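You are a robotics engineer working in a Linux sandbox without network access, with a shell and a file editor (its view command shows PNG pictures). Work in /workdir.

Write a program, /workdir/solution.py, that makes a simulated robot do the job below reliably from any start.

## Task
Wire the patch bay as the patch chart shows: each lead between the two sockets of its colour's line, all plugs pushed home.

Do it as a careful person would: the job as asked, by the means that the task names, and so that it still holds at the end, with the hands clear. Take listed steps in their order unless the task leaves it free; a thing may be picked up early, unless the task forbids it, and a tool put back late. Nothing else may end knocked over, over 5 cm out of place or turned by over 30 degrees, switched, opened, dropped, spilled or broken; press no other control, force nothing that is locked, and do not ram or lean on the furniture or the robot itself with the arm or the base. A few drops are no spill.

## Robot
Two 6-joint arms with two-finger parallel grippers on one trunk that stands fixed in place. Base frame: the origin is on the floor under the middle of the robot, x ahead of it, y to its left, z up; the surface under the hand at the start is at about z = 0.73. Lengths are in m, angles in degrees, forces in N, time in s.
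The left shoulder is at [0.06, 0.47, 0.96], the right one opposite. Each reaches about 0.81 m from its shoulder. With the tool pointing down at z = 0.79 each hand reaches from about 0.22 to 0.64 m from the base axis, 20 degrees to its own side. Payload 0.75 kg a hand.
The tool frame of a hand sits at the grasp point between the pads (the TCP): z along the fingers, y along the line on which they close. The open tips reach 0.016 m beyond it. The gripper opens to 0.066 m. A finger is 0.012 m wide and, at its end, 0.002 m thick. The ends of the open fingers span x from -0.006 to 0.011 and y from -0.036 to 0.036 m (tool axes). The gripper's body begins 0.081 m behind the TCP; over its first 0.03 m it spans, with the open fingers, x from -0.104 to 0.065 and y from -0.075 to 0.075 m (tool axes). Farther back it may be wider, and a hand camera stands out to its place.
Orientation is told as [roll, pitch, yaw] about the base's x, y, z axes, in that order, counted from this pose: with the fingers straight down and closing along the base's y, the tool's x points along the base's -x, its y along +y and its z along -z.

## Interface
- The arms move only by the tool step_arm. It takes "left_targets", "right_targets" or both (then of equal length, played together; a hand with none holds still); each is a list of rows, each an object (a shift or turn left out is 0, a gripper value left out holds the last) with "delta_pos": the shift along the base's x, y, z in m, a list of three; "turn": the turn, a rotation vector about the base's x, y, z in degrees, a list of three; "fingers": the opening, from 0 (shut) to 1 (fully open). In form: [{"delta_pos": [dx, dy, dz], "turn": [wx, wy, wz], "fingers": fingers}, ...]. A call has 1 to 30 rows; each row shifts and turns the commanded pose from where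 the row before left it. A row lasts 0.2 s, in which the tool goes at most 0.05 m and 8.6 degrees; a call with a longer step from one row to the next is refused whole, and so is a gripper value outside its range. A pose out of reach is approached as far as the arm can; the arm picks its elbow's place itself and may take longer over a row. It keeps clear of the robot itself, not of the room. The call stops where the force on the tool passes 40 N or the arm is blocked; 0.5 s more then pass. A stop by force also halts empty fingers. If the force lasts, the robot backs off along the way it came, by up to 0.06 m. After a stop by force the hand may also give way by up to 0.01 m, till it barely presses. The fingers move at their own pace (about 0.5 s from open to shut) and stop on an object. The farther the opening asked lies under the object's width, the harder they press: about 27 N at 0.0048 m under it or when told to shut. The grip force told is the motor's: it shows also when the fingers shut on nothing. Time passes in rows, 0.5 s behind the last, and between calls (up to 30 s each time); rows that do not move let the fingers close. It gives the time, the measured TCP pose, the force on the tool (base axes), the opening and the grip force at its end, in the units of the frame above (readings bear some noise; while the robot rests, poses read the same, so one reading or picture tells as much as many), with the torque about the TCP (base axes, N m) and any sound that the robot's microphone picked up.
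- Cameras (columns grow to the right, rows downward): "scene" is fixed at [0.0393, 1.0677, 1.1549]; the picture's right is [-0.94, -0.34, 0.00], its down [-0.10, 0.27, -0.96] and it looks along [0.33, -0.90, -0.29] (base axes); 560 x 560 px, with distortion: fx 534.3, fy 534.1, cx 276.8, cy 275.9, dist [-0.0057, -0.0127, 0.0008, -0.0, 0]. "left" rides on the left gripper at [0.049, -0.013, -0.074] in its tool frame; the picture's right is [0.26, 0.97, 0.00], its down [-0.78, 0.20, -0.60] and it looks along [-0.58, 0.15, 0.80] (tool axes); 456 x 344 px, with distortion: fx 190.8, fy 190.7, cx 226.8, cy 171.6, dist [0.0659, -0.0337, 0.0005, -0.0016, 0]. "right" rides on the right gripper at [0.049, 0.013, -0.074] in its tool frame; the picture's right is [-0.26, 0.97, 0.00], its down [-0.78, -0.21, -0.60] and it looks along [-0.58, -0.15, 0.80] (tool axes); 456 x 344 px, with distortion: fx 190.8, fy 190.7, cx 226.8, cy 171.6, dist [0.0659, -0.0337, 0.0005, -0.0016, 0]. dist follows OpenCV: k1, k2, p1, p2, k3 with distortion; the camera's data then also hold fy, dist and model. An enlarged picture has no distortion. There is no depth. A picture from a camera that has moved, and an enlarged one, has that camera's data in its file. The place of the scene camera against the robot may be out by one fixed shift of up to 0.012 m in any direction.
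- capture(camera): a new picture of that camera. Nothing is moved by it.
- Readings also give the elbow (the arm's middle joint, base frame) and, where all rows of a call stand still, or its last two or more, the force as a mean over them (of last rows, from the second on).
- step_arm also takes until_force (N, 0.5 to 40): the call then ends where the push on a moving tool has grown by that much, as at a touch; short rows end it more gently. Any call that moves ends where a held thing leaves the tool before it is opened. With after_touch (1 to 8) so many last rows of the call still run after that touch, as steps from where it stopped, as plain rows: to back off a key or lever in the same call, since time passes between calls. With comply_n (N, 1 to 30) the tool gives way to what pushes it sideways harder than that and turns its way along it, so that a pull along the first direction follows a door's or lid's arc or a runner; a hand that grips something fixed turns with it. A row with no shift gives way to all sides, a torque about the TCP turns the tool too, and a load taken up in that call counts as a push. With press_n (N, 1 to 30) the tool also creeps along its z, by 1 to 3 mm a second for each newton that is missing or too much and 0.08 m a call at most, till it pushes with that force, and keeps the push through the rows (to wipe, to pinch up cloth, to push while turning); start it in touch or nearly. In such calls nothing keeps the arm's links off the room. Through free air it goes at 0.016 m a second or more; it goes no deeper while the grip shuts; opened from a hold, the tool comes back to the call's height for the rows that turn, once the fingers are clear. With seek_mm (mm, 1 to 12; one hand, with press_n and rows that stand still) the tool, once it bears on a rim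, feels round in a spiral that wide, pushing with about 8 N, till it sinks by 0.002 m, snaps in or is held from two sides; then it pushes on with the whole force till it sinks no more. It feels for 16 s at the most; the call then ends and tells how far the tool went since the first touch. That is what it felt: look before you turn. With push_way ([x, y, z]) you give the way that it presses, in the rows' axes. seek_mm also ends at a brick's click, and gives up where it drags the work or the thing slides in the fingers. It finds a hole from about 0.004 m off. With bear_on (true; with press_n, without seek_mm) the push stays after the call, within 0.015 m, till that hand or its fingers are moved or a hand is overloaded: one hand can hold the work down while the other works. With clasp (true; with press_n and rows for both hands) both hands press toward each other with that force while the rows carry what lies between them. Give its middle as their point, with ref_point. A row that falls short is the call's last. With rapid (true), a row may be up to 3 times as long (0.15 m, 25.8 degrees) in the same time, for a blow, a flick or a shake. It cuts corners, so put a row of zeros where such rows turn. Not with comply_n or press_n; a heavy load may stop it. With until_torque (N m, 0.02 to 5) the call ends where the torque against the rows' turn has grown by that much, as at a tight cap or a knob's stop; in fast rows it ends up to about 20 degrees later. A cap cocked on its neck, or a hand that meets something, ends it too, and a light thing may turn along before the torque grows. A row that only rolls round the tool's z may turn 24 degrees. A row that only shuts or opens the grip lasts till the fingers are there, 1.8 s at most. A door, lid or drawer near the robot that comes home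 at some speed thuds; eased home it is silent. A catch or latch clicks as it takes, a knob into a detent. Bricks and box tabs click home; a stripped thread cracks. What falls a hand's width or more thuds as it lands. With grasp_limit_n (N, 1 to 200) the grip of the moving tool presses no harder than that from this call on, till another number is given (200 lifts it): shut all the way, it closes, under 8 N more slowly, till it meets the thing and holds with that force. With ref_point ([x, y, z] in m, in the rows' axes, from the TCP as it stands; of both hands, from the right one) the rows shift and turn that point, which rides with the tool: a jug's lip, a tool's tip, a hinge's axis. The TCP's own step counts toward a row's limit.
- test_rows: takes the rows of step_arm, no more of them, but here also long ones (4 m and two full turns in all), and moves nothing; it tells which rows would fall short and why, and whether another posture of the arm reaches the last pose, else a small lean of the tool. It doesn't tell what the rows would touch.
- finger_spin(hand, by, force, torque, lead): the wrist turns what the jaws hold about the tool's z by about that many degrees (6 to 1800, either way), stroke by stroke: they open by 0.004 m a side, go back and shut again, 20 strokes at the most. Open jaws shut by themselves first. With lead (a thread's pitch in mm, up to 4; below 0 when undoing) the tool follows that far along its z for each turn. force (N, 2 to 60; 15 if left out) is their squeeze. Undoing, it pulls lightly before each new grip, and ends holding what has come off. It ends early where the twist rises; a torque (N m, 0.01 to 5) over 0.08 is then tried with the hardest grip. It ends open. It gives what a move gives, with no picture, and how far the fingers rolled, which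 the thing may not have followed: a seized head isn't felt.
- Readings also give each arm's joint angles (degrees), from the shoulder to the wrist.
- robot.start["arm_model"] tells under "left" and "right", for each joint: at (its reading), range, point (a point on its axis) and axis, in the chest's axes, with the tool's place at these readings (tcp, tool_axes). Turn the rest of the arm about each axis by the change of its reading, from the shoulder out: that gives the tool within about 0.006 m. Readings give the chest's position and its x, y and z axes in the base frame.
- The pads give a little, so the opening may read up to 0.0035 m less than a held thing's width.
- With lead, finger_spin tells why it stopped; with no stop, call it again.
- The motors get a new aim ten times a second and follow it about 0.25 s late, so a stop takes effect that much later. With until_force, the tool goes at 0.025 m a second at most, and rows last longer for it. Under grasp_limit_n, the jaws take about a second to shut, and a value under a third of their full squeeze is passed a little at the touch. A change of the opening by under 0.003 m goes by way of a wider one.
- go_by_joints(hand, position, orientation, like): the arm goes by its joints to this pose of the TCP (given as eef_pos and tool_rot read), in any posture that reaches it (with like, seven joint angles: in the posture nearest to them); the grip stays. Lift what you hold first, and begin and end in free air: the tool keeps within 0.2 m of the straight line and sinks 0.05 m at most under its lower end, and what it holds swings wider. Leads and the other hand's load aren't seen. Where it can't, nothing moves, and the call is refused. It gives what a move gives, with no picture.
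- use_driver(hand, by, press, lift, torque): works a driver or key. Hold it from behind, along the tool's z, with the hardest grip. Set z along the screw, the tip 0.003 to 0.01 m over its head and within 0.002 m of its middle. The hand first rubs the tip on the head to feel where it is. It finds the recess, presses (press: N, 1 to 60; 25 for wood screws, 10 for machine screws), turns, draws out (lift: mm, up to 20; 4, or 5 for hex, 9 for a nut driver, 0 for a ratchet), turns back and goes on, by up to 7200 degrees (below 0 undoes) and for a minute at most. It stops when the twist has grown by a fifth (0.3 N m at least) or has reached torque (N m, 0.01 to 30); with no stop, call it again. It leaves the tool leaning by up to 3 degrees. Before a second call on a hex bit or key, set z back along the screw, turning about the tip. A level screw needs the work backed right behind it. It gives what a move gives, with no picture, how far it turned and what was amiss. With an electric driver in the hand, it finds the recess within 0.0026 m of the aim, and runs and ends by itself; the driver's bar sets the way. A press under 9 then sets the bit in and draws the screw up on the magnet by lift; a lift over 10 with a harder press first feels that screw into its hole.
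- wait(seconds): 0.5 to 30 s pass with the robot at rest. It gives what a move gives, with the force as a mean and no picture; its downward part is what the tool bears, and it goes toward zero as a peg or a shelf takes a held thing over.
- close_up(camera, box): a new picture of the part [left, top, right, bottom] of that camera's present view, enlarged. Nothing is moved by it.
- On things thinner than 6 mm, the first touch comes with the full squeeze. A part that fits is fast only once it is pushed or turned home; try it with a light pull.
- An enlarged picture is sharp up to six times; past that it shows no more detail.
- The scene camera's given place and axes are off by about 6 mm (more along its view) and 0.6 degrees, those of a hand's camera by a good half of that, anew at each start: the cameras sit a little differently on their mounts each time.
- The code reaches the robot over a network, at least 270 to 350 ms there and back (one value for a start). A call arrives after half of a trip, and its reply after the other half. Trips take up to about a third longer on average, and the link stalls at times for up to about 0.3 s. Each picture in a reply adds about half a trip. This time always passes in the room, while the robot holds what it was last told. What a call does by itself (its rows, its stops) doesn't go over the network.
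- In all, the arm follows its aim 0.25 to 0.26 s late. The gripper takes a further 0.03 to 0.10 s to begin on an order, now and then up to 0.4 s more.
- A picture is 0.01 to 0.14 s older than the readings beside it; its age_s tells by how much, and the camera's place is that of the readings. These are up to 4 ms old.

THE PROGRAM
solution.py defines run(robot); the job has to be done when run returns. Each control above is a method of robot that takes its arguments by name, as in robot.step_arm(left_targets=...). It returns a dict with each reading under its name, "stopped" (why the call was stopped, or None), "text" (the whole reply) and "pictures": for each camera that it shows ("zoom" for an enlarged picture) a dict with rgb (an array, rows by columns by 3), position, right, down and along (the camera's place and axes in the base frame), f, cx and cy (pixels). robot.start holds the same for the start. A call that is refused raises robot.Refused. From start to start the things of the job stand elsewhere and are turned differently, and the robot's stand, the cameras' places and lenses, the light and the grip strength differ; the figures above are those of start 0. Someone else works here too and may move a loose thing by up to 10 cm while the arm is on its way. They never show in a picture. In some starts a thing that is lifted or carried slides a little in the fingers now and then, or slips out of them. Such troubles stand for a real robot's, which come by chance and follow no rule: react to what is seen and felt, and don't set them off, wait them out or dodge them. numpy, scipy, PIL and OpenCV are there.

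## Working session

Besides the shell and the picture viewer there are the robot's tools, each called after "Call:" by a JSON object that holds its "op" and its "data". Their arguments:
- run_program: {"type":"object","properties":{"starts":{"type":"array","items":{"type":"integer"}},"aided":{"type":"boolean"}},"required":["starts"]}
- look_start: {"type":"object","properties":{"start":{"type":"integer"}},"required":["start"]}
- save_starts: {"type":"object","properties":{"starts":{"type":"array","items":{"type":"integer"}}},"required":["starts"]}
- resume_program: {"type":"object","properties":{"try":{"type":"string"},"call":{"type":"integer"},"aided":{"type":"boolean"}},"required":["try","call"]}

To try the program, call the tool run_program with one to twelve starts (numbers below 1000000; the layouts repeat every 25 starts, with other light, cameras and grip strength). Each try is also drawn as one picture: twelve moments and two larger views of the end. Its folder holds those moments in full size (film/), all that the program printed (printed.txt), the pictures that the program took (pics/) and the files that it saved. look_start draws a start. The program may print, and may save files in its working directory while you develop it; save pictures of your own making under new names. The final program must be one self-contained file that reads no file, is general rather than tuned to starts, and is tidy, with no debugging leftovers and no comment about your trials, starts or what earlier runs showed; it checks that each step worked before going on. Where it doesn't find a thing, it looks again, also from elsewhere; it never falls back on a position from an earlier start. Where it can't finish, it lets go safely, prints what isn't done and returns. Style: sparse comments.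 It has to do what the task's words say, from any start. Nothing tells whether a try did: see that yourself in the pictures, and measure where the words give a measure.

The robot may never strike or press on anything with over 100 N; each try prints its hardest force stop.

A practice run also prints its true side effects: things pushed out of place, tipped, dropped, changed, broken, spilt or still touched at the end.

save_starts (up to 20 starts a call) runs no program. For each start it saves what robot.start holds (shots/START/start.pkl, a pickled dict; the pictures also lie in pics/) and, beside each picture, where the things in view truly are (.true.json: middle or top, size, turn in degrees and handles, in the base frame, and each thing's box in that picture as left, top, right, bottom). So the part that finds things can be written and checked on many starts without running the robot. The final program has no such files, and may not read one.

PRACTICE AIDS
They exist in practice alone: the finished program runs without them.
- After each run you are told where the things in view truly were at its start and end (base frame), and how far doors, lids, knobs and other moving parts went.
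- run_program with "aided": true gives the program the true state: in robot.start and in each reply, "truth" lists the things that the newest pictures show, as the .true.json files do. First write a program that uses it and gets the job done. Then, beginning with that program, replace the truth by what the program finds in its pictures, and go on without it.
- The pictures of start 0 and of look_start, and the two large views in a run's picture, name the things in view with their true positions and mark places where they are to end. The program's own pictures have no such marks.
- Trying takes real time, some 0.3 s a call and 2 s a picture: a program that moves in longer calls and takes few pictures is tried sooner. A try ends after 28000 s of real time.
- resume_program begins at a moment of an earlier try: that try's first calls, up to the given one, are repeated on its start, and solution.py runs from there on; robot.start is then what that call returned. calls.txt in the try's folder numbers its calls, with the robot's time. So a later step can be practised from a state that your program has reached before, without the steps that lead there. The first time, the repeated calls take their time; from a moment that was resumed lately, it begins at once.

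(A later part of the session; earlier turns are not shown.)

```bash
cd /workdir; cat src/g_table.py src/i_job.py
```

```text
# ---------------------------------------------------------------- the table top

LENGTH, STRIDE, CORD, CELL = 0.27, 0.005, 0.0022, 0.002
# A cable is set in a U. Its hand is 1 if it leads to the left of the plug it was traced from, else -1.
Cable = collections.namedtuple("Cable", "colour path hand score")
# A place for a whole lead, which is either dragged or lifted there.
Bed = collections.namedtuple("Bed", "cost bend yaw dragged")


def mirrored(half):
    return np.r_[half, np.multiply(half, [1, -1])]


# A lead at rest, measured from the middle of its bend: along it and across it.
SPAN = 0.145
U_CABLE = mirrored([(0, 0.004), (0.002, 0.013), (0.008, 0.022), (0.014, 0.029),
                    *lattice(np.arange(0.02, 0.11, 0.01), [0.036])])
U_PLUGS = mirrored(lattice(np.arange(0.115, 0.2, 0.01), np.arange(0.005, 0.05, 0.01)))


def laid_out(shape, origins, axes):
    return origins[:, None] + shape[:, :1] * axes[:, None] + shape[:, 1:] * np.cross(Z, axes)[:, None]


def mate_of(plug, hand, spread):
    """Where a lead's other plug lies when the U is spread open by this angle."""
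    back, aside = (np.interp(spread, (0, 25, 50, 70, 90), v)
                   for v in ((0, 0.055, 0.095, 0.122, 0.155), (0.043, 0.098, 0.127, 0.14, 0.15)))
    yaw = heading(plug.axis)
    centre = plug.centre - back * level(yaw) + hand * aside * level(yaw + 90)
    return Plug(plug.colour, np.r_[centre[:2], TABLE + RADIUS], level(yaw + hand * spread), 1)


def dragged(cable, bends, share=1.0):
    """A lead's bend and heading after this share of a straight pull of its bend to these places."""
    start = cable.path[len(cable.path) // 2]
    back = heading((start - bends).T)
    skew = heading(cable.path[[0, -1]].mean(0) - start) - back
    fading = np.exp(-share * np.linalg.norm(bends - start, axis=-1) / SPAN)
    return start + share * (bends - start), back + 2 * np.arctan(fading * np.tan(skew * DEG / 2)) / DEG


def remembered(method):
    def recall(self, key):
        if (method, key) not in self.known:
            self.known[method, key] = method(self, key)
        return self.known[method, key]
    return recall


class Table:
    """What lies on the table, as some views show it, each within its region."""

    def __init__(self, room, views):
        self.room, self.views, self.known = room, views, {}

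    @remembered
    def plugs(self, colour):
        found = [find_plugs(view, colour, region, functools.partial(self.in_sight, view)) for view, region in self.views]
        return distinct(sum(found, []), 0.02)

    def in_sight(self, view, point):
        ray = np.linspace(point, view.pose[:3, 3], 100)
        return self.room.gap(ray, plugs=False).min() > 0 and self.room.plug_gap(ray).min() > 0.005

    def shades(self, points, *names):
        """How surely each view shows one of these shades at each point."""
        spots = [(view, view.project(points)) for view, _ in self.views]
        return np.array([view.inside(px) * sum(sample(view.shades[name], px) for name in names) for view, px in spots])

    def shade(self, points, *names):
        return self.shades(points, *names).max(0)

    def clutter(self, points, *ignoring):
        """The share of these points that is not seen to be bare table."""
        return 1 - np.minimum(1.5 * self.shade(points, "wood", *ignoring), 1).mean(-1)

    def front_edge(self):
        x, y = self.room.bay.place[:2]
        xs = x + np.arange(-0.29, -0.19, 0.001)
        wood = self.shade(lattice(xs, y + np.arange(-0.5, 0.5, 0.005), [TABLE]).reshape(len(xs), -1, 3), "wood").mean(1)
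        return xs[2 + np.argmax(wood[4:] - wood[:-4])]

    @remembered
    def taken(self, colour):
        """A map of where the other leads lie; what is hidden counts a little."""
        grid = np.dstack(np.broadcast_arrays(*np.meshgrid(*(np.arange(n) for n in (260, 640))), 0)) * CELL + self.corner
        taken = 0.15 * (1 - np.minimum(1.5 * self.shade(grid, "wood", colour), 1))
        for (_, region), others in zip(self.views, self.shades(grid, *set(TINTS) - {colour})):
            taken = np.maximum(taken, others * ((grid > region.min(0)) & (grid < region.max(0)))[..., :2].all(2))
        return cv2.blur(cv2.dilate(cv2.blur(taken.astype(np.float32), (2, 2)), np.ones((4, 4))), (3, 3))

    @property
    def corner(self):
        return np.r_[self.room.bay.place[:2] - [0.28, 0.64], TABLE + CORD]

    def crowding(self, colour, points):
        """How much other leads are in the way of each set of points."""
        cells = np.array_split((points - self.corner)[..., :2] / CELL, len(points) // 9000 + 1)
        taken = np.concatenate([sample(self.taken(colour), part) for part in cells])
        return taken.mean(1) + 0.08 * taken.max(1)

    @remembered
    def trace(self, plug):
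        """Follows the cable from a plug to its other end."""
        turns, start = np.array([0, 4, -4, 10, -10, 18, -18, 30, -30]), plug.at(TAIL)
        paths, yaws, scores = start[None, None], np.array([heading(-plug.axis)]), np.zeros(1)
        for run in np.arange(STRIDE, LENGTH + 0.001, STRIDE):
            yaws = np.add.outer(yaws, turns).ravel()
            ends = np.repeat(paths[:, -1], len(turns), 0) + STRIDE * level(yaws)
            ends[:, 2] = np.interp(run, (0.02, 0.12), (start[2], TABLE + CORD))
            own = self.shade(ends, plug.colour)
            scores = np.add.outer(scores, -0.5 * (turns / 30) ** 2).ravel() + own
            scores -= 0.6 * (1 - own) * self.shade(ends, "wood")
            order = np.argsort(-scores)
            cells = np.c_[ends[:, :2] / 0.0015, yaws / 10].round()[order] @ [1e8, 1e4, 1]
            best = order[np.sort(np.unique(cells, return_index=True)[1])[:250]]
            paths = np.concatenate([paths[best // len(turns)], ends[best, None]], 1)
            yaws, scores = yaws[best], scores[best]
        return Cable(plug.colour, paths[0], 1 if yaws[0] < heading(-plug.axis) else -1, scores[0] / len(paths[0]))

    def outline(self, cable, first, last):
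        """Points along a lead's cable and a part of its plugs, close together."""
        ends = [plug.at(np.arange(first, last, 0.001)) for plug in self.plugs(cable.colour)[:2]]
        return np.concatenate([*np.linspace(cable.path[2:-3], cable.path[3:-2], 5, endpoint=False), *ends])

    def lies_on(self, upper, lower):
        """Whether the first of these leads hides the second where they cross."""
        points = self.outline(lower, -0.012, 0.012)
        gaps = np.linalg.norm(points[:, None, :2] - self.outline(upper, TAIL, TIP)[:, :2], axis=2).min(1)
        if gaps.min() > 0.002:
            return False
        seen = self.shades(points[gaps < 0.015], lower.colour)
        return (seen[seen.sum(1).argmax(), gaps[gaps < 0.015] < 0.004] < 0.3).sum() >= 3

    def cord(self, colour, point, yaw):
        """The nearest straight bit of this cable: its middle and heading, or None."""
        aside, turn = lattice(np.arange(-0.018, 0.0181, 0.0005), np.arange(-45, 46, 5)).T
        centres, axes = point + aside[:, None] * level(yaw + 90), level(yaw + turn)
        on, off = (self.shade(laid_out(lattice(np.linspace(-0.006, 0.006, 7), across), centres, axes), colour).mean(1)
                   for across in ((-0.0015, 0, 0.0015), (-0.0045, 0.0045)))
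        scores = on - off - 10 * np.abs(aside) - 0.002 * np.abs(turn)
        best = scores.argmax()
        log('cord', round(aside[best] * 1000, 1), turn[best], round(scores[best], 2))
        return (centres[best], yaw + turn[best]) if scores[best] > 0.45 else None

    def berths(self, colour, centres, axes):
        """The cost of laying plugs of this colour here: each needs bare table round it."""
        points = laid_out(lattice(np.arange(-0.03, 0.05, 0.005), np.arange(-0.024, 0.025, 0.004)), centres, axes)
        return 100 * self.crowding(colour, points) + self.room.hazard(points[:, ::11])

    def overlap(self, colour, bends, yaws):
        """The cost of the other leads under a whole lead that lies so."""
        return sum(weight * self.crowding(colour, laid_out(shape, bends, level(yaws)))
                   for weight, shape in ((300, U_PLUGS), (200, U_CABLE)))

    def beds(self, cable, place):
        """Beds for a lead: "aside", in the "middle", or where it can be "dragged" aside."""
        room, colour, drag = self.room, cable.colour, place == "dragged"
        x, y, yaws = lattice(np.arange(0.03, 0.38, 0.01), np.arange(-0.55, 0.56, 0.02), [0] if drag else range(-180, 180, 15)).T
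        bends, costs = np.c_[x, y, 0 * x] + [room.edge, room.bay.place[1], TABLE + CORD], 25.0
        if drag:
            (start, first), (_, yaws) = dragged(cable, bends, 0), dragged(cable, bends)
            costs = 1000.0 * (((start - bends) * level(first)).sum(1) < 0.015 + np.linalg.norm(start - bends, axis=1) / 2)
            # Plugs catch on a cable that crosses their lead.
            costs += 400 * self.crowding(colour, cable.path[None])
        axes = level(yaws)
        outline = laid_out(mirrored([(0, 0.01), (0.03, 0.037), (SPAN + TIP, 0.033)]), bends, axes)
        costs += room.hazard(outline)
        # Plugs that are lowered onto the table may topple sideways.
        inset = x + SPAN * axes[:, 0] - (0.055 if drag else 0.075)
        costs += 1000 * (inset < 0) + 1500 * np.maximum(0.015 - inset, 0)
        if place == "middle":
            costs += 1000 * (np.abs(bends[:, 1] + SPAN * axes[:, 1]) > 0.16) + 400 * np.maximum(0.035 - inset, 0)
        else:
            costs += 1000 * room.work_area(outline, 0.02).max(1)
            # Lanes side by side leave room for further leads.
            costs += 300 * np.abs((x - 0.03) % 0.08 - 0.04) + 80 * np.abs(axes[:, 0])
            costs += 15 * (axes[:, 1] * y > 0) + 60 * np.maximum(x - 0.24, 0) + 20 * np.abs(np.abs(y) - 0.5)
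        bends, yaws, costs = (v[costs < 1000] for v in (bends, yaws, costs))
        if len(bends):
            costs += self.overlap(colour, bends, yaws)
            if drag:
                costs += sum(self.overlap(colour, *dragged(cable, bends, share)) for share in (0.4, 0.7)) / 6
        return [Bed(*bed, drag) for bed in zip(costs, bends, yaws)]


# ---------------------------------------------------------------- the hands

# Tilts of a held plug, and how far behind and below its middle the free end of its lead then hangs.
HANGS = [(0, 0.078, 0.31), (25, 0.058, 0.33), (45, 0.042, 0.342)]
# The way of a hand that lifts a lead by its bend: shares of the way to its plugs, and heights.
LIFTING = [(0, 0.02), (0.3, 0.1), (1, 0.2), (1.3, 0.29)]
# The way of a hand that lays a lead down by its bend: distances from the bend's place, and heights.
LAYING = [(0.17, 0.27), (0.17, 0.22), (0.15, 0.175), (0.09, 0.14), (0.04, 0.085), (0.01, 0.03), (0, 0.006)]
Grip = collections.namedtuple("Grip", "cost arm plug pitch roll direct")
Pinch = collections.namedtuple("Pinch", "cost arm run point yaw flip pitch")


def sighting(arm, R, target, distance):
    """The tool's pose, turned as R, that has the target in the free part of its camera's view."""
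    return pose(R, target - R @ apply(arm.eye(), distance * np.array([0, -0.42, 0.91])))


def nominal_hold(colour, pitch=22):
    plug = Plug(colour, np.zeros(3), X, 1)
    return plug.moved(inv(grasp_pose(plug, pitch, 0)))


def flanks(centre, axis, along, across):
    """Points on both sides of a plug or cable."""
    return laid_out(mirrored(lattice(np.arange(*along, 0.001), np.arange(*across, 0.001))), centre[None], axis[None])[0]


def footprints(plug, along, inner, outer):
    """Points of the table within the fingers' width, at these distances from a plug's axis."""
    return flanks(plug.centre - 0.003 * Z, plug.axis, (along - 0.006, along + 0.0091), (inner, outer))


def hindrance(table, plug, along, gape):
    """The cost of what the fingers would enclose with a plug, or land on beside it."""
    edge = gape / 2 + 0.0005
    enclosed, underfoot = (table.clutter(footprints(plug, along, *span), plug.colour)
                           for span in ((0.0075, edge), (edge, edge + 0.004)))
    return 150 * (edge - 0.0075) * enclosed + 0.35 * underfoot + 4 * abs(along + 0.003) - 6 * gape


class Hands:
    """Looking, gripping, carrying and plugging in."""

    def __init__(self, robot):
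        self.rig = Rig(robot)
        self.arms = self.rig.arms
        self.bay = Bay(self.rig)
        self.room = Room(self.rig, self.bay)
        self.table, self.home, self.misses = None, set(), []

    def can(self, arm, T, opening=RELEASE, clearance=0.015, margin=3):
        return arm.sign * T[1, 3] > -0.12 and self.room.allows(arm, T, opening, clearance, margin)

    def flows(self, arm, poses):
        """Whether a hand that pinches a cable can go through these poses without swinging round."""
        last = None
        for T in poses:
            q = arm.solve(T)
            if not self.can(arm, T, PINCH, 0.008) or last is not None and np.abs(q - last).max() > 75 * DEG:
                return False
            last = q
        return True

    def make_way(self, arm, goals):
        other = self.arms[arm.sign > 0]
        if any(arm.sign * (T[1, 3] - other.tool[1, 3]) < 0.28 for T in goals):
            self.rest(other, 0.42 * other.sign)

    def travel(self, arm, *goals, fingers=None, step=0.035):
        self.make_way(arm, goals)
        way, q = [], arm.q
        for goal in goals:
            way += self.room.route(arm, q, goal, max(arm.opening, fingers or 0), arm.held)
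            q = arm.solve(goal)
        if arm.move(*way, fingers=fingers, step=step)["stopped"]:
            raise Trouble(f"the {arm.side} hand was stopped on its way")

    def rest(self, arm, y=None):
        """Brings a hand to its lookout over the table."""
        x, middle = self.bay.place[:2]
        T = pose(aimed(-15 * arm.sign), [x - 0.16, y or middle + 0.3 * arm.sign, 1.1])
        if np.linalg.norm(arm.tool[:3, 3] - T[:3, 3]) > 0.03:
            self.travel(arm, T, step=0.045)
        if arm.opening < 0.06:
            arm.grip(OPEN)

    def withdraw(self):
        for arm in sorted(self.arms, key=lambda arm: arm.sign * (arm.tool[1, 3] - self.bay.place[1])):
            self.rest(arm)

    def find_bay(self, arm):
        for yaw, pitch, y in ((0, 48, 0.05), (-12, 44, 0.05), (12, 50, 0.05), (0, 54, 0.0), (0, 40, 0.1),
                              (-20, 50, 0.15), (20, 45, 0.0)):
            arm.move(pose(aimed(yaw * arm.sign, pitch), [0.3, y * arm.sign, 0.92]), fingers=OPEN)
            note('find')
            if self.bay.recognise(self.rig.look(arm)):
                return
        raise Trouble("the patch bay was not found")

    def calibrate(self, arm):
        """Looks at the sockets in many postures, to learn how the arm's readings err."""
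        s = arm.sign
        for yaw, pitch, roll, distance, y in ((0, 50, 0, 0.19, 0.03), (20, 45, 0, 0.18, 0.08), (0, 45, 22, 0.18, 0.09),
                                              (0, 68, 0, 0.18, 0.05), (0, 45, -25, 0.18, 0.03),
                                              (-35, 50, 0, 0.2, 0.0), (-55, 35, 0, 0.22, 0.03),
                                              (-20, 25, 0, 0.19, 0.05), (0, 22, -15, 0.19, 0.03)):
            T = sighting(arm, aimed(yaw * s, pitch, roll * s), apply(self.bay.pose, [0, y * s, 0]), distance)
            if self.room.allows(arm, T, OPEN, 0.02, 0):
                self.travel(arm, T)
                note('cal')
                self.bay.learn(self.rig.look(arm, apply(self.bay.pose, [[0, y * s + d, 0] for d in (-0.09, 0.09)])))

    def study_chart(self, arm):
        for yaw, pitch, y in ((0, 66, 0.38), (0, 58, 0.38), (12, 66, 0.38), (-12, 62, 0.4), (0, 74, 0.34)):
            self.travel(arm, pose(aimed(yaw, pitch), [0.33, self.bay.place[1] + y, 0.98]))
            note('chart')
            whole = self.rig.look(arm)
            for grid in find_grids(whole):
                corners = whole.pose[:3, 3] + whole.rays(grid) @ whole.pose[:3, :3].T
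                found = read_chart(self.rig.look(arm, corners, 16))
                if found:
                    self.room.chart, lines = found
                    return lines
        raise Trouble("the patch chart could not be read")

    def get_bearings(self):
        """Finds the bay and reads the chart."""
        left, right = self.arms
        for arm in self.arms:
            arm.move(pose(aimed(0, 20), [0.3, 0.36 * arm.sign, 0.97]))
        self.find_bay(right)
        self.calibrate(right)
        self.rest(right, -0.42)
        self.find_bay(left)
        self.calibrate(left)
        return self.study_chart(left)

    def overlook(self):
        self.withdraw()
        views = []
        for arm, ys in itertools.product(self.arms, ((-0.06, 0.29), (0.21, 0.58))):
            region = lattice((-0.26, 0.17), np.multiply(ys, arm.sign), [0]) + [*self.bay.place[:2], TABLE]
            note('over', place=self.bay.place, filled=dict(self.room.filled))
            views.append((self.rig.look(arm, region, 0), region))
        self.table = Table(self.room, views)
        self.room.edge = self.room.edge or self.table.front_edge()

    def search(self, near=None):
        """Adds views of the table from nearer and from other sides, one by one."""
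        looks = [(arm, aimed(yaw * arm.sign, pitch), np.r_[self.bay.place[:2] + [x, y * arm.sign], TABLE])
                 for arm in self.arms for yaw, pitch, x, y in (
                     (-15, 0, -0.12, 0.1), (-15, -10, -0.2, 0.1), (-70, 20, -0.12, 0.15), (-15, 25, -0.02, 0.15),
                     (-15, 15, 0.06, 0.28), (-15, 0, -0.12, 0.3), (-15, -10, -0.2, 0.35), (-15, 0, -0.1, 0.48))]
        if near is not None:
            looks = sorted(looks, key=lambda look: np.linalg.norm(look[2] - near))[:4]
        for arm, R, target in looks:
            T = sighting(arm, R, target, 0.28)
            if self.can(arm, T, OPEN, 0.02, 1):
                self.travel(arm, T)
                region = target + lattice((-0.12, 0.12), (-0.17, 0.17), [0])
                note('search')
                self.table = Table(self.room, self.table.views + [(self.rig.look(arm, region), region)])
                yield

    def way_in(self, arm, held, socket):
        """The cost and the roll of the best way for this hand to push the held plug home, or None."""
        ways, mouth = [], self.bay.mouth(socket)
        for roll in (0, -10, 10, -20, 20):
            T = insertion_pose(held, mouth, roll, HOME * X)
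            margin = arm.margin(T)
            if margin > 4 and self.room.clearance(T, RELEASE, plugs=False) > 0.001:
                ways.append((abs(roll) + 15 - min(margin, 15), roll))
                if margin > 15:
                    break
        return min(ways, default=None)

    def handy(self, plug, arms):
        """Whether one of these hands can grip the plug well, even if it lies a little askew."""
        askew = [Plug(plug.colour, plug.centre, rot(turn * DEG * Z) @ plug.axis, 1) for turn in (15, -15)]
        return any(all(any(self.can(arm, grasp_pose(p, 22, roll), GAPE, 0.015, 6) for roll in (0, -10, 10))
                       for p in askew) for arm in arms)

    def pinches(self, cable, runs, best):
        """Ways to pinch a cable at these distances from its plug, the best first."""
        found = []
        for run in runs:
            bit = cable.path[round(run / STRIDE) - 2:][:5]
            point, tangent = bit[2], heading(bit[4] - bit[0])
            cost = (60 * self.table.clutter(flanks(point, level(tangent), (-0.008, 0.009), (0.006, 0.014)))
                    + 40 * (1 - self.table.shade(bit, cable.colour).mean()) + 800 * abs(run - best)
                    + 25 * sum(np.linalg.norm(point - miss) < 0.008 for miss in self.misses))
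            for arm, flip, pitch in itertools.product(self.arms, (0, 180), (0, 15, -15, 30)):
                G = pinch_pose(point, tangent + flip, pitch)
                if point[0] > self.room.edge + 0.006 and all(self.can(arm, T, PINCH, 0.008) for T in (G, raised(G, 0.04))):
                    found.append(Pinch(cost + 0.3 * abs(pitch), arm, run, point, tangent + flip, flip, pitch))
        return sorted(found, key=lambda pinch: pinch.cost)

    def pinch_up(self, colour, pinch):
        """Pinches a cable and raises it a little; gives the pinch as it was made."""
        arm, yaw = pinch.arm, pinch.yaw
        deeper = 0.002 * min(sum(np.linalg.norm(pinch.point - miss) < 0.04 for miss in self.misses), 2)
        self.misses.append(pinch.point)
        self.travel(arm, raised(pinch_pose(pinch.point, yaw, pinch.pitch), 0.04), fingers=PINCH)
        note('cord', colour=colour, point=pinch.point, yaw=yaw)
        view = self.rig.look(arm, pinch.point + lattice((-0.03, 0.03), (-0.03, 0.03), [0]))
        found = Table(self.room, [(view, None)]).cord(colour, pinch.point, yaw)
        if found is None:
            raise Trouble(f"the {colour} cable is not where it was")
        G = pinch_pose(np.r_[found[0][:2], TABLE - 0.002 - deeper], found[1], pinch.pitch)
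        if not self.room.allows(arm, G, PINCH, 0.004, 0):
            raise Trouble(f"the {colour} cable cannot be pinched there")
        arm.move(raised(G, 0.02), G, step=0.01)
        log('pinch down', (arm.tool - G)[:3, 3] * 1000 @ G[:3, :3], arm.read('force'))
        if arm.read("force")[2] > 15:
            arm.send([{"delta_pos": [0, 0, 0.002]}])
        self.shut(arm)
        log('pinched', (arm.tool - G)[2, 3] * 1000, arm.opening)
        arm.move(raised(G, 0.02), step=0.01)
        log('pinch up', arm.opening)
        if not 0.0008 < arm.opening < 0.0055:
            raise Trouble(f"the fingers did not close well on the {colour} cable")
        self.misses.pop()
        arm.grip(0, CABLE_SQUEEZE)
        return pinch._replace(yaw=found[1])

    def lay(self, arm, way):
        """Takes a pinched cable along this way and lets go of it at the end."""
        self.make_way(arm, way)
        if arm.move(*way[:-1], step=0.022)["stopped"]:
            raise Trouble(f"the {arm.side} hand was stopped with a cable")
        arm.move(way[-1], step=0.012)
        self.let_go(arm)

    def shut(self, arm):
        if arm.grip(0)["stopped"]:
            arm.move(raised(arm.tool, 0.002))
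            arm.grip(0)

    def let_go(self, arm):
        log('let go', arm.opening, arm.read('finger_force'))
        arm.held = None
        arm.grip(RELEASE)
        arm.move(raised(arm.tool, 0.03), step=0.015)

    def approach(self, grip):
        """Looks at the plug from beside and from above; gives it as it lies, and the table round it."""
        arm, plug, views = grip.arm, grip.plug, []
        for offsets in (((0.07, 0.035), (0.07, -0.035), (0.04, 0.035), (0.04, -0.035)), ((0.045, 0),)):
            G = grasp_pose(plug, grip.pitch, grip.roll)
            poses = [shifted(raised(G, height), aside * G[:3, 1]) for height, aside in offsets]
            T = next((T for T in poses if self.room.allows(arm, T, GAPE, 0.012)), raised(G, 0.03))
            self.travel(arm, T, fingers=GAPE)
            note('hover', colour=plug.colour, plug=vars(plug))
            views.append(self.rig.look(arm, plug.at(np.array([-0.055, 0.065])), 25))
            near = Table(self.room, [(views[-1], plug.centre + [[-0.045], [0.045]])])
            seen = min(near.plugs(plug.colour), key=lambda p: np.linalg.norm(p.centre - plug.centre), default=None)
            if seen is None or np.linalg.norm(seen.centre - plug.centre) > 0.025:
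                raise Trouble(f"the {plug.colour} plug is not where it was")
            log('hover', (seen.centre - plug.centre) * 1000, round(heading(seen.axis) - heading(plug.axis), 1), round(seen.score, 2))
            plug = seen
        propped = triangulate(views, plug)
        log('triangulated', (propped.centre - plug.centre) * 1000, round(np.arcsin(propped.axis[2]) / DEG, 1), round(propped.score, 2))
        return propped if propped.centre[2] > plug.centre[2] + 0.008 else plug, near

    def pick(self, grip):
        arm, pitch, roll = grip.arm, grip.pitch, grip.roll
        plug, near = self.approach(grip)
        along, gape = min(itertools.product((-0.003, -0.007, 0.001), (GAPE, RELEASE, PINCH)),
                          key=lambda option: hindrance(near, plug, *option))
        covered = near.clutter(flanks(plug.centre, plug.axis, (0.018, TIP), (0.006, 0.008))) > 0.1
        G = grasp_pose(plug, pitch, roll, along)
        log('finger room', round(hindrance(near, plug, along, gape), 2), along, gape, 'covered' * int(covered))
        if not self.room.allows(arm, G, gape, 0.001, 0):
            raise Trouble(f"the {plug.colour} plug cannot be gripped that way")
        arm.move(raised(G, 0.02), grasp_pose(plug, pitch, roll, along, gape), step=0.01, fingers=gape)
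        if roll or arm.tool[2, 3] > G[2, 3] + 0.001:
            arm.move(G, fingers=PINCH)
        log('down', (arm.tool - G)[:3, 3] * 1000 @ G[:3, :3], (arm.tool - G)[2, 3] * 1000)
        self.shut(arm)
        log('shut', (arm.tool - G)[2, 3] * 1000, arm.opening)
        if not 0.008 < arm.opening < 0.0134:
            note('badgrip', colour=plug.colour), self.rig.look(arm, plug.at(np.array([-0.04, 0.05])), 25)
            raise Trouble(f"the fingers did not close well on the {plug.colour} plug")
        arm.held = guess = plug.moved(inv(arm.tool))
        guess.centre[1], guess.axis = 0, unit(guess.axis * [1, 0, 1])
        # A pin that lies under a cable is drawn out backwards.
        way = [shifted(raised(G, up), -back * plug.axis) for up, back in ((0.007, 0), (0.008, 0.03), (0.03, 0.035))]
        if not covered or not all(self.room.allows(arm, T, RELEASE, 0.002, 0) for T in way):
            way = [raised(G, 0.03)]
        arm.move(*way, step=0.012)
        note('lifted', colour=plug.colour, held=vars(guess))
        held = find_held(self.rig.look(arm, apply(arm.tool, guess.at(np.array([-0.035, 0.055]))), 10), guess)
        log('lifted', round(held.score, 2), held.centre * 1000, round(pitch_of(held), 1), arm.opening, firm(held))
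        if arm.opening < 0.008 or held.score < 0.5:
            arm.move(G, step=0.015)
            arm.held = None
            raise Trouble(f"the {plug.colour} plug is not in the fingers")
        arm.held = held

    def carry(self, arm, goal):
        """Lifts the held plug over the other cables and brings it to the goal."""
        height = max(goal[2, 3] + 0.01, TABLE + min(0.11, 0.04 + np.linalg.norm((goal - arm.tool)[:2, 3])))
        way = [shifted(T, (height - T[2, 3]) * Z) for T in (arm.tool, goal)]
        self.travel(arm, *[T for T in way if self.can(arm, T)], goal, step=0.025)

    def over_middle(self, T):
        """This pose, shifted to where a lead that hangs from the hand is clear of the bay and the table's edge."""
        x = T[0, 3] - self.bay.place[0]
        return shifted(T, (np.clip(x, -0.13, -0.08) - x) * X)

    def survey(self, arm, socket, slide):
        """Looks at the panel round a socket to see how far the bay has slid; gives the empty sockets."""
        panel = apply(self.bay.mouth(socket), lattice([0], (-0.14, 0.14), (-0.02, 0.02)))
        note('panel', sock=socket)
        return self.bay.follow(self.rig.look(arm, panel), slide)

    def check(self, arm, colour, socket, snapped):
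        """Looks at a socket from above and notes whether a plug is in it and home; gives the depth of its tip."""
        empty = socket in self.survey(arm, socket, 0.002 if snapped else 0.006)
        mouth = self.bay.mouth(socket)
        note('after', colour=colour, sock=socket, place=self.bay.place)
        plug = find_seated(self.rig.look(arm, apply(mouth, [-0.06 * X, 0.02 * Z]), 20), colour, mouth)
        self.room.filled[socket] = colour
        self.home.discard(socket)
        if plug is None and empty:
            del self.room.filled[socket]
            raise Trouble(f"the {colour} plug is not in its socket")
        depth = plug.at(TIP)[0] if plug else HOME - 0.005 * (not snapped)
        if depth > HOME - 0.0025:
            self.home.add(socket)
        return depth

    def drive(self, insertion, action):
        """Runs an insertion and lets go of the plug, or else draws it out again."""
        arm = insertion.arm
        try:
            action()
        except Trouble:
            log('drive', _tb.format_exc(limit=-1))
            arm.held = insertion.held
            if insertion.jammed or insertion.tip[0] < 10 or arm.opening < 0.004:
                self.room.filled.pop(insertion.socket, None)
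                insertion.withdraw()
                self.survey(arm, insertion.socket, 0.008)
                raise
        self.let_go(arm)
        arm.move(shifted(raised(arm.tool, 0.03), -0.035 * self.bay.pose[:3, 0]), step=0.02, fingers=OPEN)

    def secure(self, arm, colour, socket, roll, snapped):
        """Checks that a plug is home; grips it again and pushes if it is not."""
        for attempt in range(3):
            depth = self.check(arm, colour, socket, snapped)
            if socket in self.home:
                return
            if attempt < 2:
                insertion = Insertion(arm, self.bay, nominal_hold(colour), socket, roll)
                T = insertion.pose(1000 * depth, 0, 0)
                self.travel(arm, raised(T, 0.04), fingers=RELEASE)
                arm.move(T, step=0.008)
                self.shut(arm)
                self.drive(insertion, insertion.resume)
                snapped = insertion.snapped
        raise Trouble(f"the {colour} plug is not home")
```

```bash
cd /workdir; cat src/a_arm.py src/e_room.py; cat t60.py t47.py
```

```text
"""Wires a patch bay as its chart shows: lower row first, then the upper row."""
import collections
import contextlib
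import functools
import itertools
import re

import cv2
import numpy as np
from scipy.optimize import least_squares
from scipy.spatial.transform import Rotation

X, Y, Z = np.eye(3)
DEG = np.pi / 180
TABLE = 0.73
OPEN = 0.066
DOWN = np.diag([-1.0, 1.0, -1.0])


class Trouble(Exception):
    """A step did not work."""


def unit(v):
    return v / np.linalg.norm(v, axis=-1, keepdims=True)


def rot(v):
    return cv2.Rodrigues(np.asarray(v, float))[0]


def rotvec(R):
    return Rotation.from_matrix(R).as_rotvec()


def pose(R, p):
    T = np.eye(4)
    T[:3, :3], T[:3, 3] = R, p
    return T


def inv(T):
    return pose(T[:3, :3].T, -T[:3, :3].T @ T[:3, 3])


def apply(T, p):
    return np.asarray(p) @ T[:3, :3].T + T[:3, 3]


def shifted(T, d):
    return pose(T[:3, :3], T[:3, 3] + d)


def aimed(yaw=0.0, pitch=0.0, roll=0.0):
    """Tool facing yaw, its fingers swung forward by pitch and to the left by roll (degrees)."""
    return rot(Z * yaw * DEG) @ rot(X * roll * DEG) @ rot(-Y * pitch * DEG) @ DOWN


def heading(v):
    return np.arctan2(v[1], v[0]) / DEG


def wrapped(angle):
    return (angle + 180) % 360 - 180


def level(yaw):
    """Level directions with these headings."""
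    yaw = np.multiply(yaw, DEG)
    return np.stack([np.cos(yaw), np.sin(yaw), 0 * yaw], -1)


def lattice(*axes):
    return np.array(list(itertools.product(*axes)), float)


# ---------------------------------------------------------------- arms

class Arm:
    """Kinematics of one arm, the errors of its readings, and its motion."""

    JOINTS = [0, 1, 3, 4, 5, 6]
    PLAY = np.array([0.27, 0.58, 0.40, 0.05, 0.05, 0.03]) * DEG
    STIFFNESS = np.array([50.0, 150, 190, 60, 100, 50])
    # Spread of the errors: joint zeros, bending under weight, turn and shift of the camera.
    SPREAD = np.r_[np.array([1, 0.7, 0.7, 2.5, 1.5, 2.5]) * DEG, np.array([1, 1.5, 4, 4]) * DEG,
                   [0.35 * DEG] * 3, [0.003] * 3]

    def __init__(self, rig, side):
        self.rig, self.side = rig, side
        self.sign = 1 if side == "left" else -1
        model = rig.state["arm_model"][side]
        chest = np.array(rig.state["chest position"])
        self.axes = unit(np.array(model["axis"])[self.JOINTS])
        self.points = np.array(model["point"])[self.JOINTS] + chest
        self.at = np.array(model["at"])[self.JOINTS] * DEG
        self.limits = np.array(model["range"])[self.JOINTS] * DEG
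        self.home = pose(rot(rotvec(np.array(model["tool_axes"]).T)), model["tcp"] + chest)
        self.wrist = apply(inv(self.home), self.points[4])
        self.shoulder = self.points[1]
        picture = rig.state["pictures"][side]
        self.lens = {k: v for k, v in picture.items() if k != "rgb"}
        self.size = picture["rgb"].shape[1::-1]
        self.mount = inv(self.home) @ camera_pose(picture)
        self.errors = np.zeros(len(self.SPREAD))
        self.white, self.levels = np.full(3, 160.0), []
        self.q, self.aim, self.doubt = self.at.copy(), self.at.copy(), 1.0
        self.held = None

    @property
    def opening(self):
        return float(self.read("opening"))

    def read(self, name):
        return np.array(self.rig.state[f"{self.side}_{name}"])

    def chain(self, q):
        """Joint axes, points on them and the tool's pose."""
        R, t = np.eye(3), np.zeros(3)
        axes, points = np.empty((6, 3)), np.empty((6, 3))
        for j, (a, p) in enumerate(zip(self.axes, self.points)):
            axes[j], points[j] = R @ a, R @ p + t
            R = R @ rot(a * (q[j] - self.at[j]))
            t = points[j] - R @ p
        return axes, points, pose(R, t) @ self.home

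    def fk(self, q):
        return self.chain(q)[2]

    def levers(self, q):
        axes, points, T = self.chain(q)
        r = apply(T, [0, 0, -0.12]) - points
        return r[:, 0] * axes[:, 1] - r[:, 1] * axes[:, 0]

    def bend(self, levers, errors):
        return errors[:6] + np.r_[0, errors[6:10], 0] * levers

    def true(self, q):
        return self.fk(q + self.bend(self.levers(q), self.errors))

    @property
    def tool(self):
        return self.true(self.q)

    def eye(self, errors=None):
        """The camera's pose in the tool frame."""
        e = self.errors if errors is None else errors
        return pose(self.mount[:3, :3] @ rot(e[10:13]), self.mount[:3, 3] + e[13:16])

    def ik(self, T):
        """Joint angles with the elbow up and the wrist bent down, or None."""
        w = apply(T, self.wrist) - self.shoulder
        upper, fore = self.points[2] - self.shoulder, self.points[4] - self.points[2]
        a, b, c = (np.linalg.norm(v) for v in (upper, fore, w))
        if not abs(a - b) + 0.02 < c < a + b - 1e-4:
            return None
        out = np.cross(self.axes[1], Z)
        rise = np.arctan2(w[2], np.hypot(*w[:2]))
        d1 = np.arctan2(upper[2], upper @ out) - rise - np.arccos((a * a + c * c - b * b) / (2 * a * c))
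        d2 = np.arctan2(fore[2], fore @ out) - rise + np.arccos((b * b + c * c - a * a) / (2 * b * c)) - d1
        q = self.at + [(heading(w) - heading(out)) * DEG * self.axes[0][2], d1, d2, 0, 0, 0]
        q[3:5] = 0
        axes, _, straight = self.chain(q)
        ahead, side = straight[:3, 2], axes[4]
        z = T[:3, 2]
        q[4] = np.arccos(np.clip(ahead @ z, -1, 1))
        hinge = np.cross(ahead, z)
        q[3] = np.arctan2(np.cross(side, hinge) @ axes[3], side @ hinge)
        axes, _, near = self.chain(q)
        q[5] += np.arctan2(np.cross(near[:3, 0], T[:3, 0]) @ axes[5], near[:3, 0] @ T[:3, 0])
        return self.refine((q + np.pi) % (2 * np.pi) - np.pi, T, 1)

    def refine(self, q, T, steps=3):
        for _ in range(steps):
            axes, points, now = self.chain(q)
            J = np.c_[np.cross(axes, now[:3, 3] - points), 0.2 * axes].T
            miss = np.r_[T[:3, 3] - now[:3, 3], 0.2 * rotvec(T[:3, :3] @ now[:3, :3].T)]
            q = q + np.linalg.solve(J.T @ J + 1e-7 * np.eye(6), J.T @ miss)
        return q

    def solve(self, T):
        """Joint readings at which the tool truly has this pose, or None."""
        q = self.ik(T)
        if q is None:
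            return None
        return q - self.bend(self.levers(q - self.errors[:6]), self.errors)

    def margin(self, T):
        """Degrees left to the nearest joint stop or singular posture."""
        q = self.solve(T)
        if q is None:
            return -90.0
        room = np.minimum(q - self.limits[:, 0], self.limits[:, 1] - q) / DEG
        return min(room.min() - 3, (q[2] / DEG - 30) / 2, q[4] / DEG - 10, 100 - abs(q[3]) / DEG)

    def update(self):
        R = Rotation.from_euler("xyz", self.read("tool_rot"), degrees=True).as_matrix() @ DOWN
        q = self.read("joint angles")[self.JOINTS] * DEG
        self.q = self.refine(q, pose(R, self.read("eef_pos")), 2)

    def plan(self, start, targets, step, turn):
        """Joint readings, row by row, along straight lines through the targets."""
        path = [start]
        for T in targets:
            q0, q1 = path[-1], self.solve(T)
            if q1 is None:
                raise Trouble(f"the {self.side} hand cannot reach {T[:3, 3].round(3)}")
            A, B = self.fk(q0), self.fk(q1)
            angle = max(np.linalg.norm(rotvec(B[:3, :3] @ A[:3, :3].T)), 0.7 * np.abs(q1 - q0).max()) / DEG
            n = int(max(np.linalg.norm(B[:3, 3] - A[:3, 3]) / step, angle / turn)) + 1
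            for t in np.arange(1, n + 1) / n:
                q = q0 + t * (q1 - q0)
                if angle < 60:
                    R = rot(t * rotvec(B[:3, :3] @ A[:3, :3].T)) @ A[:3, :3]
                else:
                    R = self.fk(q)[:3, :3]
                line = self.ik(pose(R, A[:3, 3] + t * (B[:3, 3] - A[:3, 3])))
                good = line is not None and line[2] > 24 * DEG and np.abs(line - q).max() < 60 * DEG
                path.append(line if good else q)
        return path

    def aims(self, path):
        """Commands that lead the joints along a path, taking up their friction play as they reverse."""
        play, aims = np.clip(self.aim - path[0], -self.PLAY, self.PLAY), []
        for q0, q1 in zip(path, path[1:]):
            play = np.clip(play + 8 * (q1 - q0), -self.PLAY, self.PLAY)
            aims.append(q1 + play)
        return aims

    def steer(self, aims, fingers=None, **options):
        rows, poses = [], [self.fk(q) for q in [self.aim, *aims]]
        for A, B in zip(poses, poses[1:]):
            shift, turn = B[:3, 3] - A[:3, 3], rotvec(B[:3, :3] @ A[:3, :3].T) / DEG
            n = int(max(np.linalg.norm(shift) / 0.049, np.linalg.norm(turn) / 8.5)) + 1
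            rows += [{"delta_pos": (shift / n).tolist(), "turn": (turn / n).tolist()} for _ in range(n)]
        if fingers is not None:
            rows[0]["fingers"] = min(fingers / OPEN, 1.0)
        self.aim = aims[-1]
        return self.send(rows, **options)

    def send(self, rows, **options):
        for k in range(0, len(rows), 30):
            reply = self.rig.call("step_arm", **{self.side + "_targets": rows[k:k + 30]}, **options)
            if reply["stopped"]:
                self.aim, self.doubt = self.q.copy(), 1.0
                break
        return reply

    def move(self, *targets, step=0.035, turn=7.5, **options):
        """A move through free air, from which the arm learns how its joints trail their commands."""
        path = self.plan(self.q, targets, step, turn)
        aims = self.aims(path)
        reply = self.steer(aims, **options)
        if not reply["stopped"]:
            lag, span = self.aim - self.q, np.abs(path[-1] - path[0]).max()
            play = aims[-1] - path[-1] if span > 5 * DEG else np.clip(lag, -self.PLAY, self.PLAY)
            # The wrist strays anew with every move, so only a part of its miss is worth correcting.
            self.doubt += 0.02 + (span / (15 * DEG)) ** 2
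            self.aim = self.q + play + (lag - play) * np.r_[0, 0, 0, 1, 1, 1] / (1 + self.doubt)
            self.doubt /= 1 + self.doubt
        return reply

    def give(self, point, force):
        """How far the joints yield when this point of the tool exerts a force."""
        axes, points, T = self.chain(self.q)
        return np.cross(axes, apply(T, point) - points) @ force / self.STIFFNESS

    def grip(self, width, limit=200):
        return self.send([{"fingers": min(width / OPEN, 1.0)}], grasp_limit_n=limit)


# ---------------------------------------------------------------- pictures

def camera_pose(picture):
    R = np.array([picture["right"], picture["down"], picture["along"]]).T
    return pose(rot(rotvec(R)), picture["position"])


class View:
    """A picture of a hand camera, with the arm's posture when it was taken."""

    def __init__(self, arm, picture):
        self.arm, self.rgb, self.lens = arm, picture["rgb"], picture
        # The arm may have settled a little since its last reading.
        read = arm.fk(arm.q)
        self.q = arm.q = arm.refine(arm.q, shifted(read, picture["position"] - (read @ arm.mount)[:3, 3]), 1)
        self.levers = arm.levers(self.q)
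        self.swing = inv(arm.fk(self.q) @ arm.mount) @ camera_pose(picture)
        self.place()

    def place(self):
        self.pose = self.arm.true(self.q) @ self.arm.eye() @ self.swing
        self.in_tool = self.arm.eye() @ pose(self.swing[:3, :3], 0)
        self.tool = self.pose @ inv(self.in_tool)

    def shades(self):
        return shades(self)

    def soft(self):
        return cv2.GaussianBlur(np.sqrt(self.rgb.astype(np.float32) + 5), (0, 0), 0.8)

    def project(self, points, camera=None):
        return pixels(self.lens, apply(inv(self.pose if camera is None else camera), points))

    def rays(self, px):
        """Directions in the camera's frame."""
        lens = self.lens
        K = np.array([[lens["f"], 0, lens["cx"]], [0, lens.get("fy", lens["f"]), lens["cy"]], [0, 0, 1]])
        xy = cv2.undistortPoints(np.reshape(px, (-1, 1, 2)).astype(float), K, lens.get("dist"))[:, 0]
        return unit(np.c_[xy, np.ones(len(xy))])

    def inside(self, px, margin=0):
        h, w = self.rgb.shape[:2]
        return ((px >= margin) & (px <= [w - 1 - margin, h - 1 - margin])).all(-1)


def pixels(lens, c):
    z = np.maximum(c[..., 2], 1e-3)
    x, y = c[..., 0] / z, c[..., 1] / z
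    if lens.get("dist") is not None:
        k1, k2, p1, p2, k3 = lens["dist"]
        r2 = np.minimum(x * x + y * y, 3.0)
        g = 1 + r2 * (k1 + r2 * (k2 + r2 * k3))
        x, y = x * g + 2 * p1 * x * y + p2 * (r2 + 2 * x * x), y * g + p1 * (r2 + 2 * y * y) + 2 * p2 * x * y
    return np.stack([lens["f"] * x + lens["cx"], lens.get("fy", lens["f"]) * y + lens["cy"]], -1)


def sample(image, px):
    px = np.asarray(px, np.float32)
    grid = px.reshape(-1, px.shape[-2], 2)
    out = cv2.remap(image, grid[..., 0], grid[..., 1], cv2.INTER_LINEAR, borderMode=cv2.BORDER_REPLICATE)
    return out.reshape(px.shape[:-1] + image.shape[2:])


class Rig:
    """The robot and its latest readings."""

    def __init__(self, robot):
        self.robot, self.state = robot, dict(robot.start)
        self.arms = [Arm(self, "left"), Arm(self, "right")]
        self.sounds = []

    def call(self, name, **arguments):
        reply = getattr(self.robot, name)(**arguments)
        self.sounds += re.findall("snap|pop", reply.get("heard") or "")
        if "left_eef_pos" in reply:
            self.state.update(reply)
            for arm in self.arms:
                arm.update()
        return reply

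    def look(self, arm, points=None, border=8):
        """The whole view, or a close-up round these points."""
        if points is None:
            return View(arm, self.call("capture", camera=arm.side)["pictures"][arm.side])
        px = pixels(arm.lens, apply(inv(arm.tool @ arm.eye()), points))
        size = np.array(arm.size)
        low, high = np.clip(px.min(0) - border, 0, size), np.clip(px.max(0) + border, 0, size)
        span = size * np.clip(((high - low) / size).max(), 1 / 6, 1)
        corner = np.clip((low + high - span) / 2, 0, size - span)
        box = [int(round(v)) for v in (*corner, *(corner + span))]
        return View(arm, self.call("close_up", camera=arm.side, box=box)["pictures"]["zoom"])


# ---------------------------------------------------------------- free space

FINGERTIP = np.array([0.003, 0, 0.016])


def hand_balls(opening):
    """Balls (x, y, z, radius in the tool frame) that stand for the hand and wrist."""
    w = opening / 2
    pairs = [(0.003, w + 0.002, 0.008, 0.006), (0.002, w + 0.005, -0.01, 0.010), (0, w + 0.011, -0.035, 0.016),
             (0, w + 0.016, -0.06, 0.022), (0, 0.055, -0.1, 0.028), (0, 0.02, -0.1, 0.028)]
    singles = [(0.052, 0, -0.075, 0.024), (-0.08, 0, -0.125, 0.032), (-0.04, 0, -0.14, 0.025),
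               (0, 0, -0.145, 0.036), (0, 0, -0.2, 0.042)]
    return np.array(singles + [(x, s * y, z, r) for x, y, z, r in pairs for s in (1, -1)])


def box_gap(points, low, high):
    out = np.maximum(np.subtract(low, points), points - high)
    return np.linalg.norm(np.maximum(out, 0), axis=-1) + np.minimum(out.max(-1), 0)


def rod_gap(points, a, b):
    t = np.clip((points - a) @ (b - a) / ((b - a) @ (b - a)), 0, 1)
    return np.linalg.norm(points - a - t[..., None] * (b - a), axis=-1)


class Room:
    """What the hands must keep clear of, apart from the table top."""

    def __init__(self, rig, bay):
        self.rig, self.bay = rig, bay
        self.chart, self.edge, self.filled, self.spare_side = None, None, {}, 0

    def gap(self, points, plugs=True):
        """Distances to the bay, its plugs, the chart, the wall with what hangs on it, the shelf and the stand."""
        x, y = self.bay.place[:2]
        gaps = [box_gap(apply(inv(self.bay.pose), points), [-0.004, -0.15, -1], [0.15, 0.15, 0.057]),
                box_gap(points, [x + 0.095, -1, 0.92], [2, y - 0.07, 2]),
                box_gap(points, [x + 0.095, -1, 1.04], [2, 1, 2]),
                box_gap(points, [-1, -1, 0.775], [0.172, 1, 0.835]),
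                box_gap(points, [x - 0.065, -2, 0], [2, y - 0.595, 2]),
                x + 0.21 - points[..., 0]]
        gaps += [rod_gap(points, arm.shoulder, arm.shoulder - 0.1 * Z) - 0.09 for arm in self.rig.arms]
        if plugs:
            gaps.append(self.plug_gap(points))
        if self.chart is not None:
            gaps.append(box_gap(apply(inv(self.chart), points), [-0.006, -0.215, -0.3], [0.3, 0.215, 0.11]))
        return np.min(gaps, axis=0)

    def plug_gap(self, points):
        local = apply(inv(self.bay.pose), points)
        gaps = [rod_gap(local, SOCKETS[k], SOCKETS[k] - 0.045 * X) - RADIUS for k in self.filled]
        return np.min([np.ones(local.shape[:-1]), *gaps], axis=0)

    def hazard(self, outlines):
        """The cost of laying things down with these outlines, near the table's edges or an obstacle."""
        x, y = outlines[..., 0] - self.edge, outlines[..., 1] - self.bay.place[1]
        off = (x < 0.012) | (np.abs(y) > 0.565) | (self.gap(outlines, plugs=False) < 0.012)
        return 1000.0 * off.any(1) + 15 * ramp(x.min(1), 0.032, 0.012)

    def work_area(self, points, border=0):
        """How urgently the plugged leads need the table at these points, from 0 to 1."""
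        x, y, _ = np.moveaxis(points - self.bay.place[:3], -1, 0)
        inside = (x < border - 0.01) & (np.abs(y) < 0.275 + border)
        return inside * np.where(self.spare_side * y > 0.1 + border, 0.04, 1)

    def clearance(self, T, opening, plugs=True):
        balls = hand_balls(opening)
        return (self.gap(apply(T, balls[:, :3]), plugs) - balls[:, 3]).min()

    def allows(self, arm, T, opening, clearance=0.008, margin=1):
        return arm.margin(T) > margin and self.clearance(T, opening) > clearance

    def route(self, arm, q, goal, opening, held=None):
        """Poses that lead from these joint readings to the goal through free air."""
        start, balls = arm.true(q), hand_balls(opening)
        if held is not None:
            balls = np.r_[balls, np.c_[held.at(np.array([TAIL, SHOULDER, TIP])), [0.005] * 3]]

        def room(T):
            points = apply(T, balls[:, :3])
            return (np.minimum(self.gap(points), points[:, 2] - TABLE - 0.02) - balls[:, 3]).min()

        def drawn_back(T, height, back):
            x, y, z = T[:3, 3]
            return pose(T[:3, :3], [max(min(x, self.bay.place[0] - back), min(x, 0.29)), y, max(z, height)])

        wanted, best = min(0.02, room(start) - 0.003, room(goal) - 0.003), (-1, None)
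        detours = [(0.8, -1), (0.8, 0), (0.8, 0.11), (0.84, 0.11), (0.84, 0.16), (0.88, 0.13), (0.93, 0.13)]
        ways = [[]] + [[drawn_back(T, *detour) for T in ends]
                       for detour in detours for ends in ([goal], [start], [start, goal])]
        for way in ways:
            if all(arm.margin(T) > 0 for T in way):
                least = min(room(arm.true(q)) for q in arm.plan(q, way + [goal], 0.025, 12))
                if least >= wanted:
                    return way + [goal]
                best = max(best, (least, way), key=lambda b: b[0])
        log('tight route', round(wanted, 3), round(best[0], 3))
        if best[0] < min(wanted, 0.005) - 0.005:
            raise Trouble(f"the {arm.side} hand finds no free way")
        return best[1] + [goal]
# offline: simulate the tidy stage's first choices and draw them
from t47 import *
ims=[]
for spec in sys.argv[1:]:
    C.note=lambda *a,**k:None
    run,call=spec.split(':'); job=mkjob('014_start'+run,int(call)); place=job.bay.place; cell=0.0016
    im=top(job.o,place,cell); P=lambda p:(int((place[1]+0.6-p[1])/cell),int((place[0]+0.13-p[0])/cell))
    job.pinch_up=stop; job.laid=[c for c in job.order if job.anchor(c)]
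    job.room.spare_side=0 if job.laid else 1
    print('##',spec,place[:2])
    C.log=lambda *a:print('     ',*a) if a[0] in('=====','TROUBLE') else None
    def note(tag,**k):
        cv2.arrowedLine(im,P(k['bend']),P(k['bend']+0.19*C.level(k['yaw'])),(255,255,0),1,cv2.LINE_AA,tipLength=0.05)
        cv2.line(im,P(k['bend']),P(k['path'][27]),(255,0,255),1,cv2.LINE_AA)
    C.note=note
    for c in job.order:
        if job.anchor(c) or c=='orange': continue
        cable=job.cable(c); t=time.time()
        if cable is None: print('   no',c); continue
        if not job.in_the_way(cable): continue
        try: job.shift(cable)
        except Stop: pass
        print('         t',round(time.time()-t,1),end='')
    print()
    T=job.table.taken('none') if 0 else None
    cv2.putText(im,spec,(5,20),0,0.7,(0,255,255),2); ims.append(im)
mont(ims,'v/a.png',2,1.0)
# offline planner check of the new job with recorded overviews
from top import *
import time
X,Y,Z,DEG=C.X,C.Y,C.Z,C.DEG
np.set_printoptions(precision=3)
def mkjob(run,which=0):
    path=f'runs/{run}/rec.pkl'
    rig,bay,V=replay(C,path); N=[e for e in load(path) if e[0]=='note' and e[1]=='calibrated'][0][2]
    job=C.Job(rig.robot); job.rig=rig; job.arms=rig.arms; job.bay=bay; job.room=C.Room(rig,bay); job.room.chart=N['chart']; job.plan(N['lines'])
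    O=[v for v in V if v.tag=='over']; O=[O[i:i+4] for i in range(0,len(O)-3,4)]
    o=O[0] if which==0 else min(O,key=lambda o:abs(o[-1].n-which))
    bay.place=o[0].kw['place']; job.room.filled=dict(o[0].kw['filled'])
    regs=[C.lattice((-0.26,0.17),np.multiply(ys,s),[0])+[*bay.place[:2],C.TABLE] for s in (1,-1) for ys in ((-0.06,0.29),(0.21,0.58))]
    job.table=C.Table(job.room,list(zip(o,regs))); job.o=o; job.room.edge=job.table.front_edge()
    return job
class Stop(Exception): pass
def stop(*a,**k): raise Stop
if __name__=='__main__':
  for run in sys.argv[1:]:
    job=mkjob(run); print(run,job.bay.place,job.order,job.spreads)
    job.pinch_up=stop; job.pick=stop; job.search=lambda near=None:[]
    for c in job.order:
        print(' ',c,'takers',[a.side for a in job.takers(c)],'hang',[job.hanging(a,C.nominal_hold(c)) is not None for a in job.arms])
    C.log=lambda *a:print('     ',*a)
    for c in job.order:
        t=time.time()
        try:
            if c==job.order[0]: job.start_lead(c)
            else: job.shift(job.cable(c),("aside",),job.is_ready,25)
        except Stop: pass
        except C.Trouble as e: print('   !',e)
        print('      t',round(time.time()-t,1))
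    C.log=lambda *a:None
```

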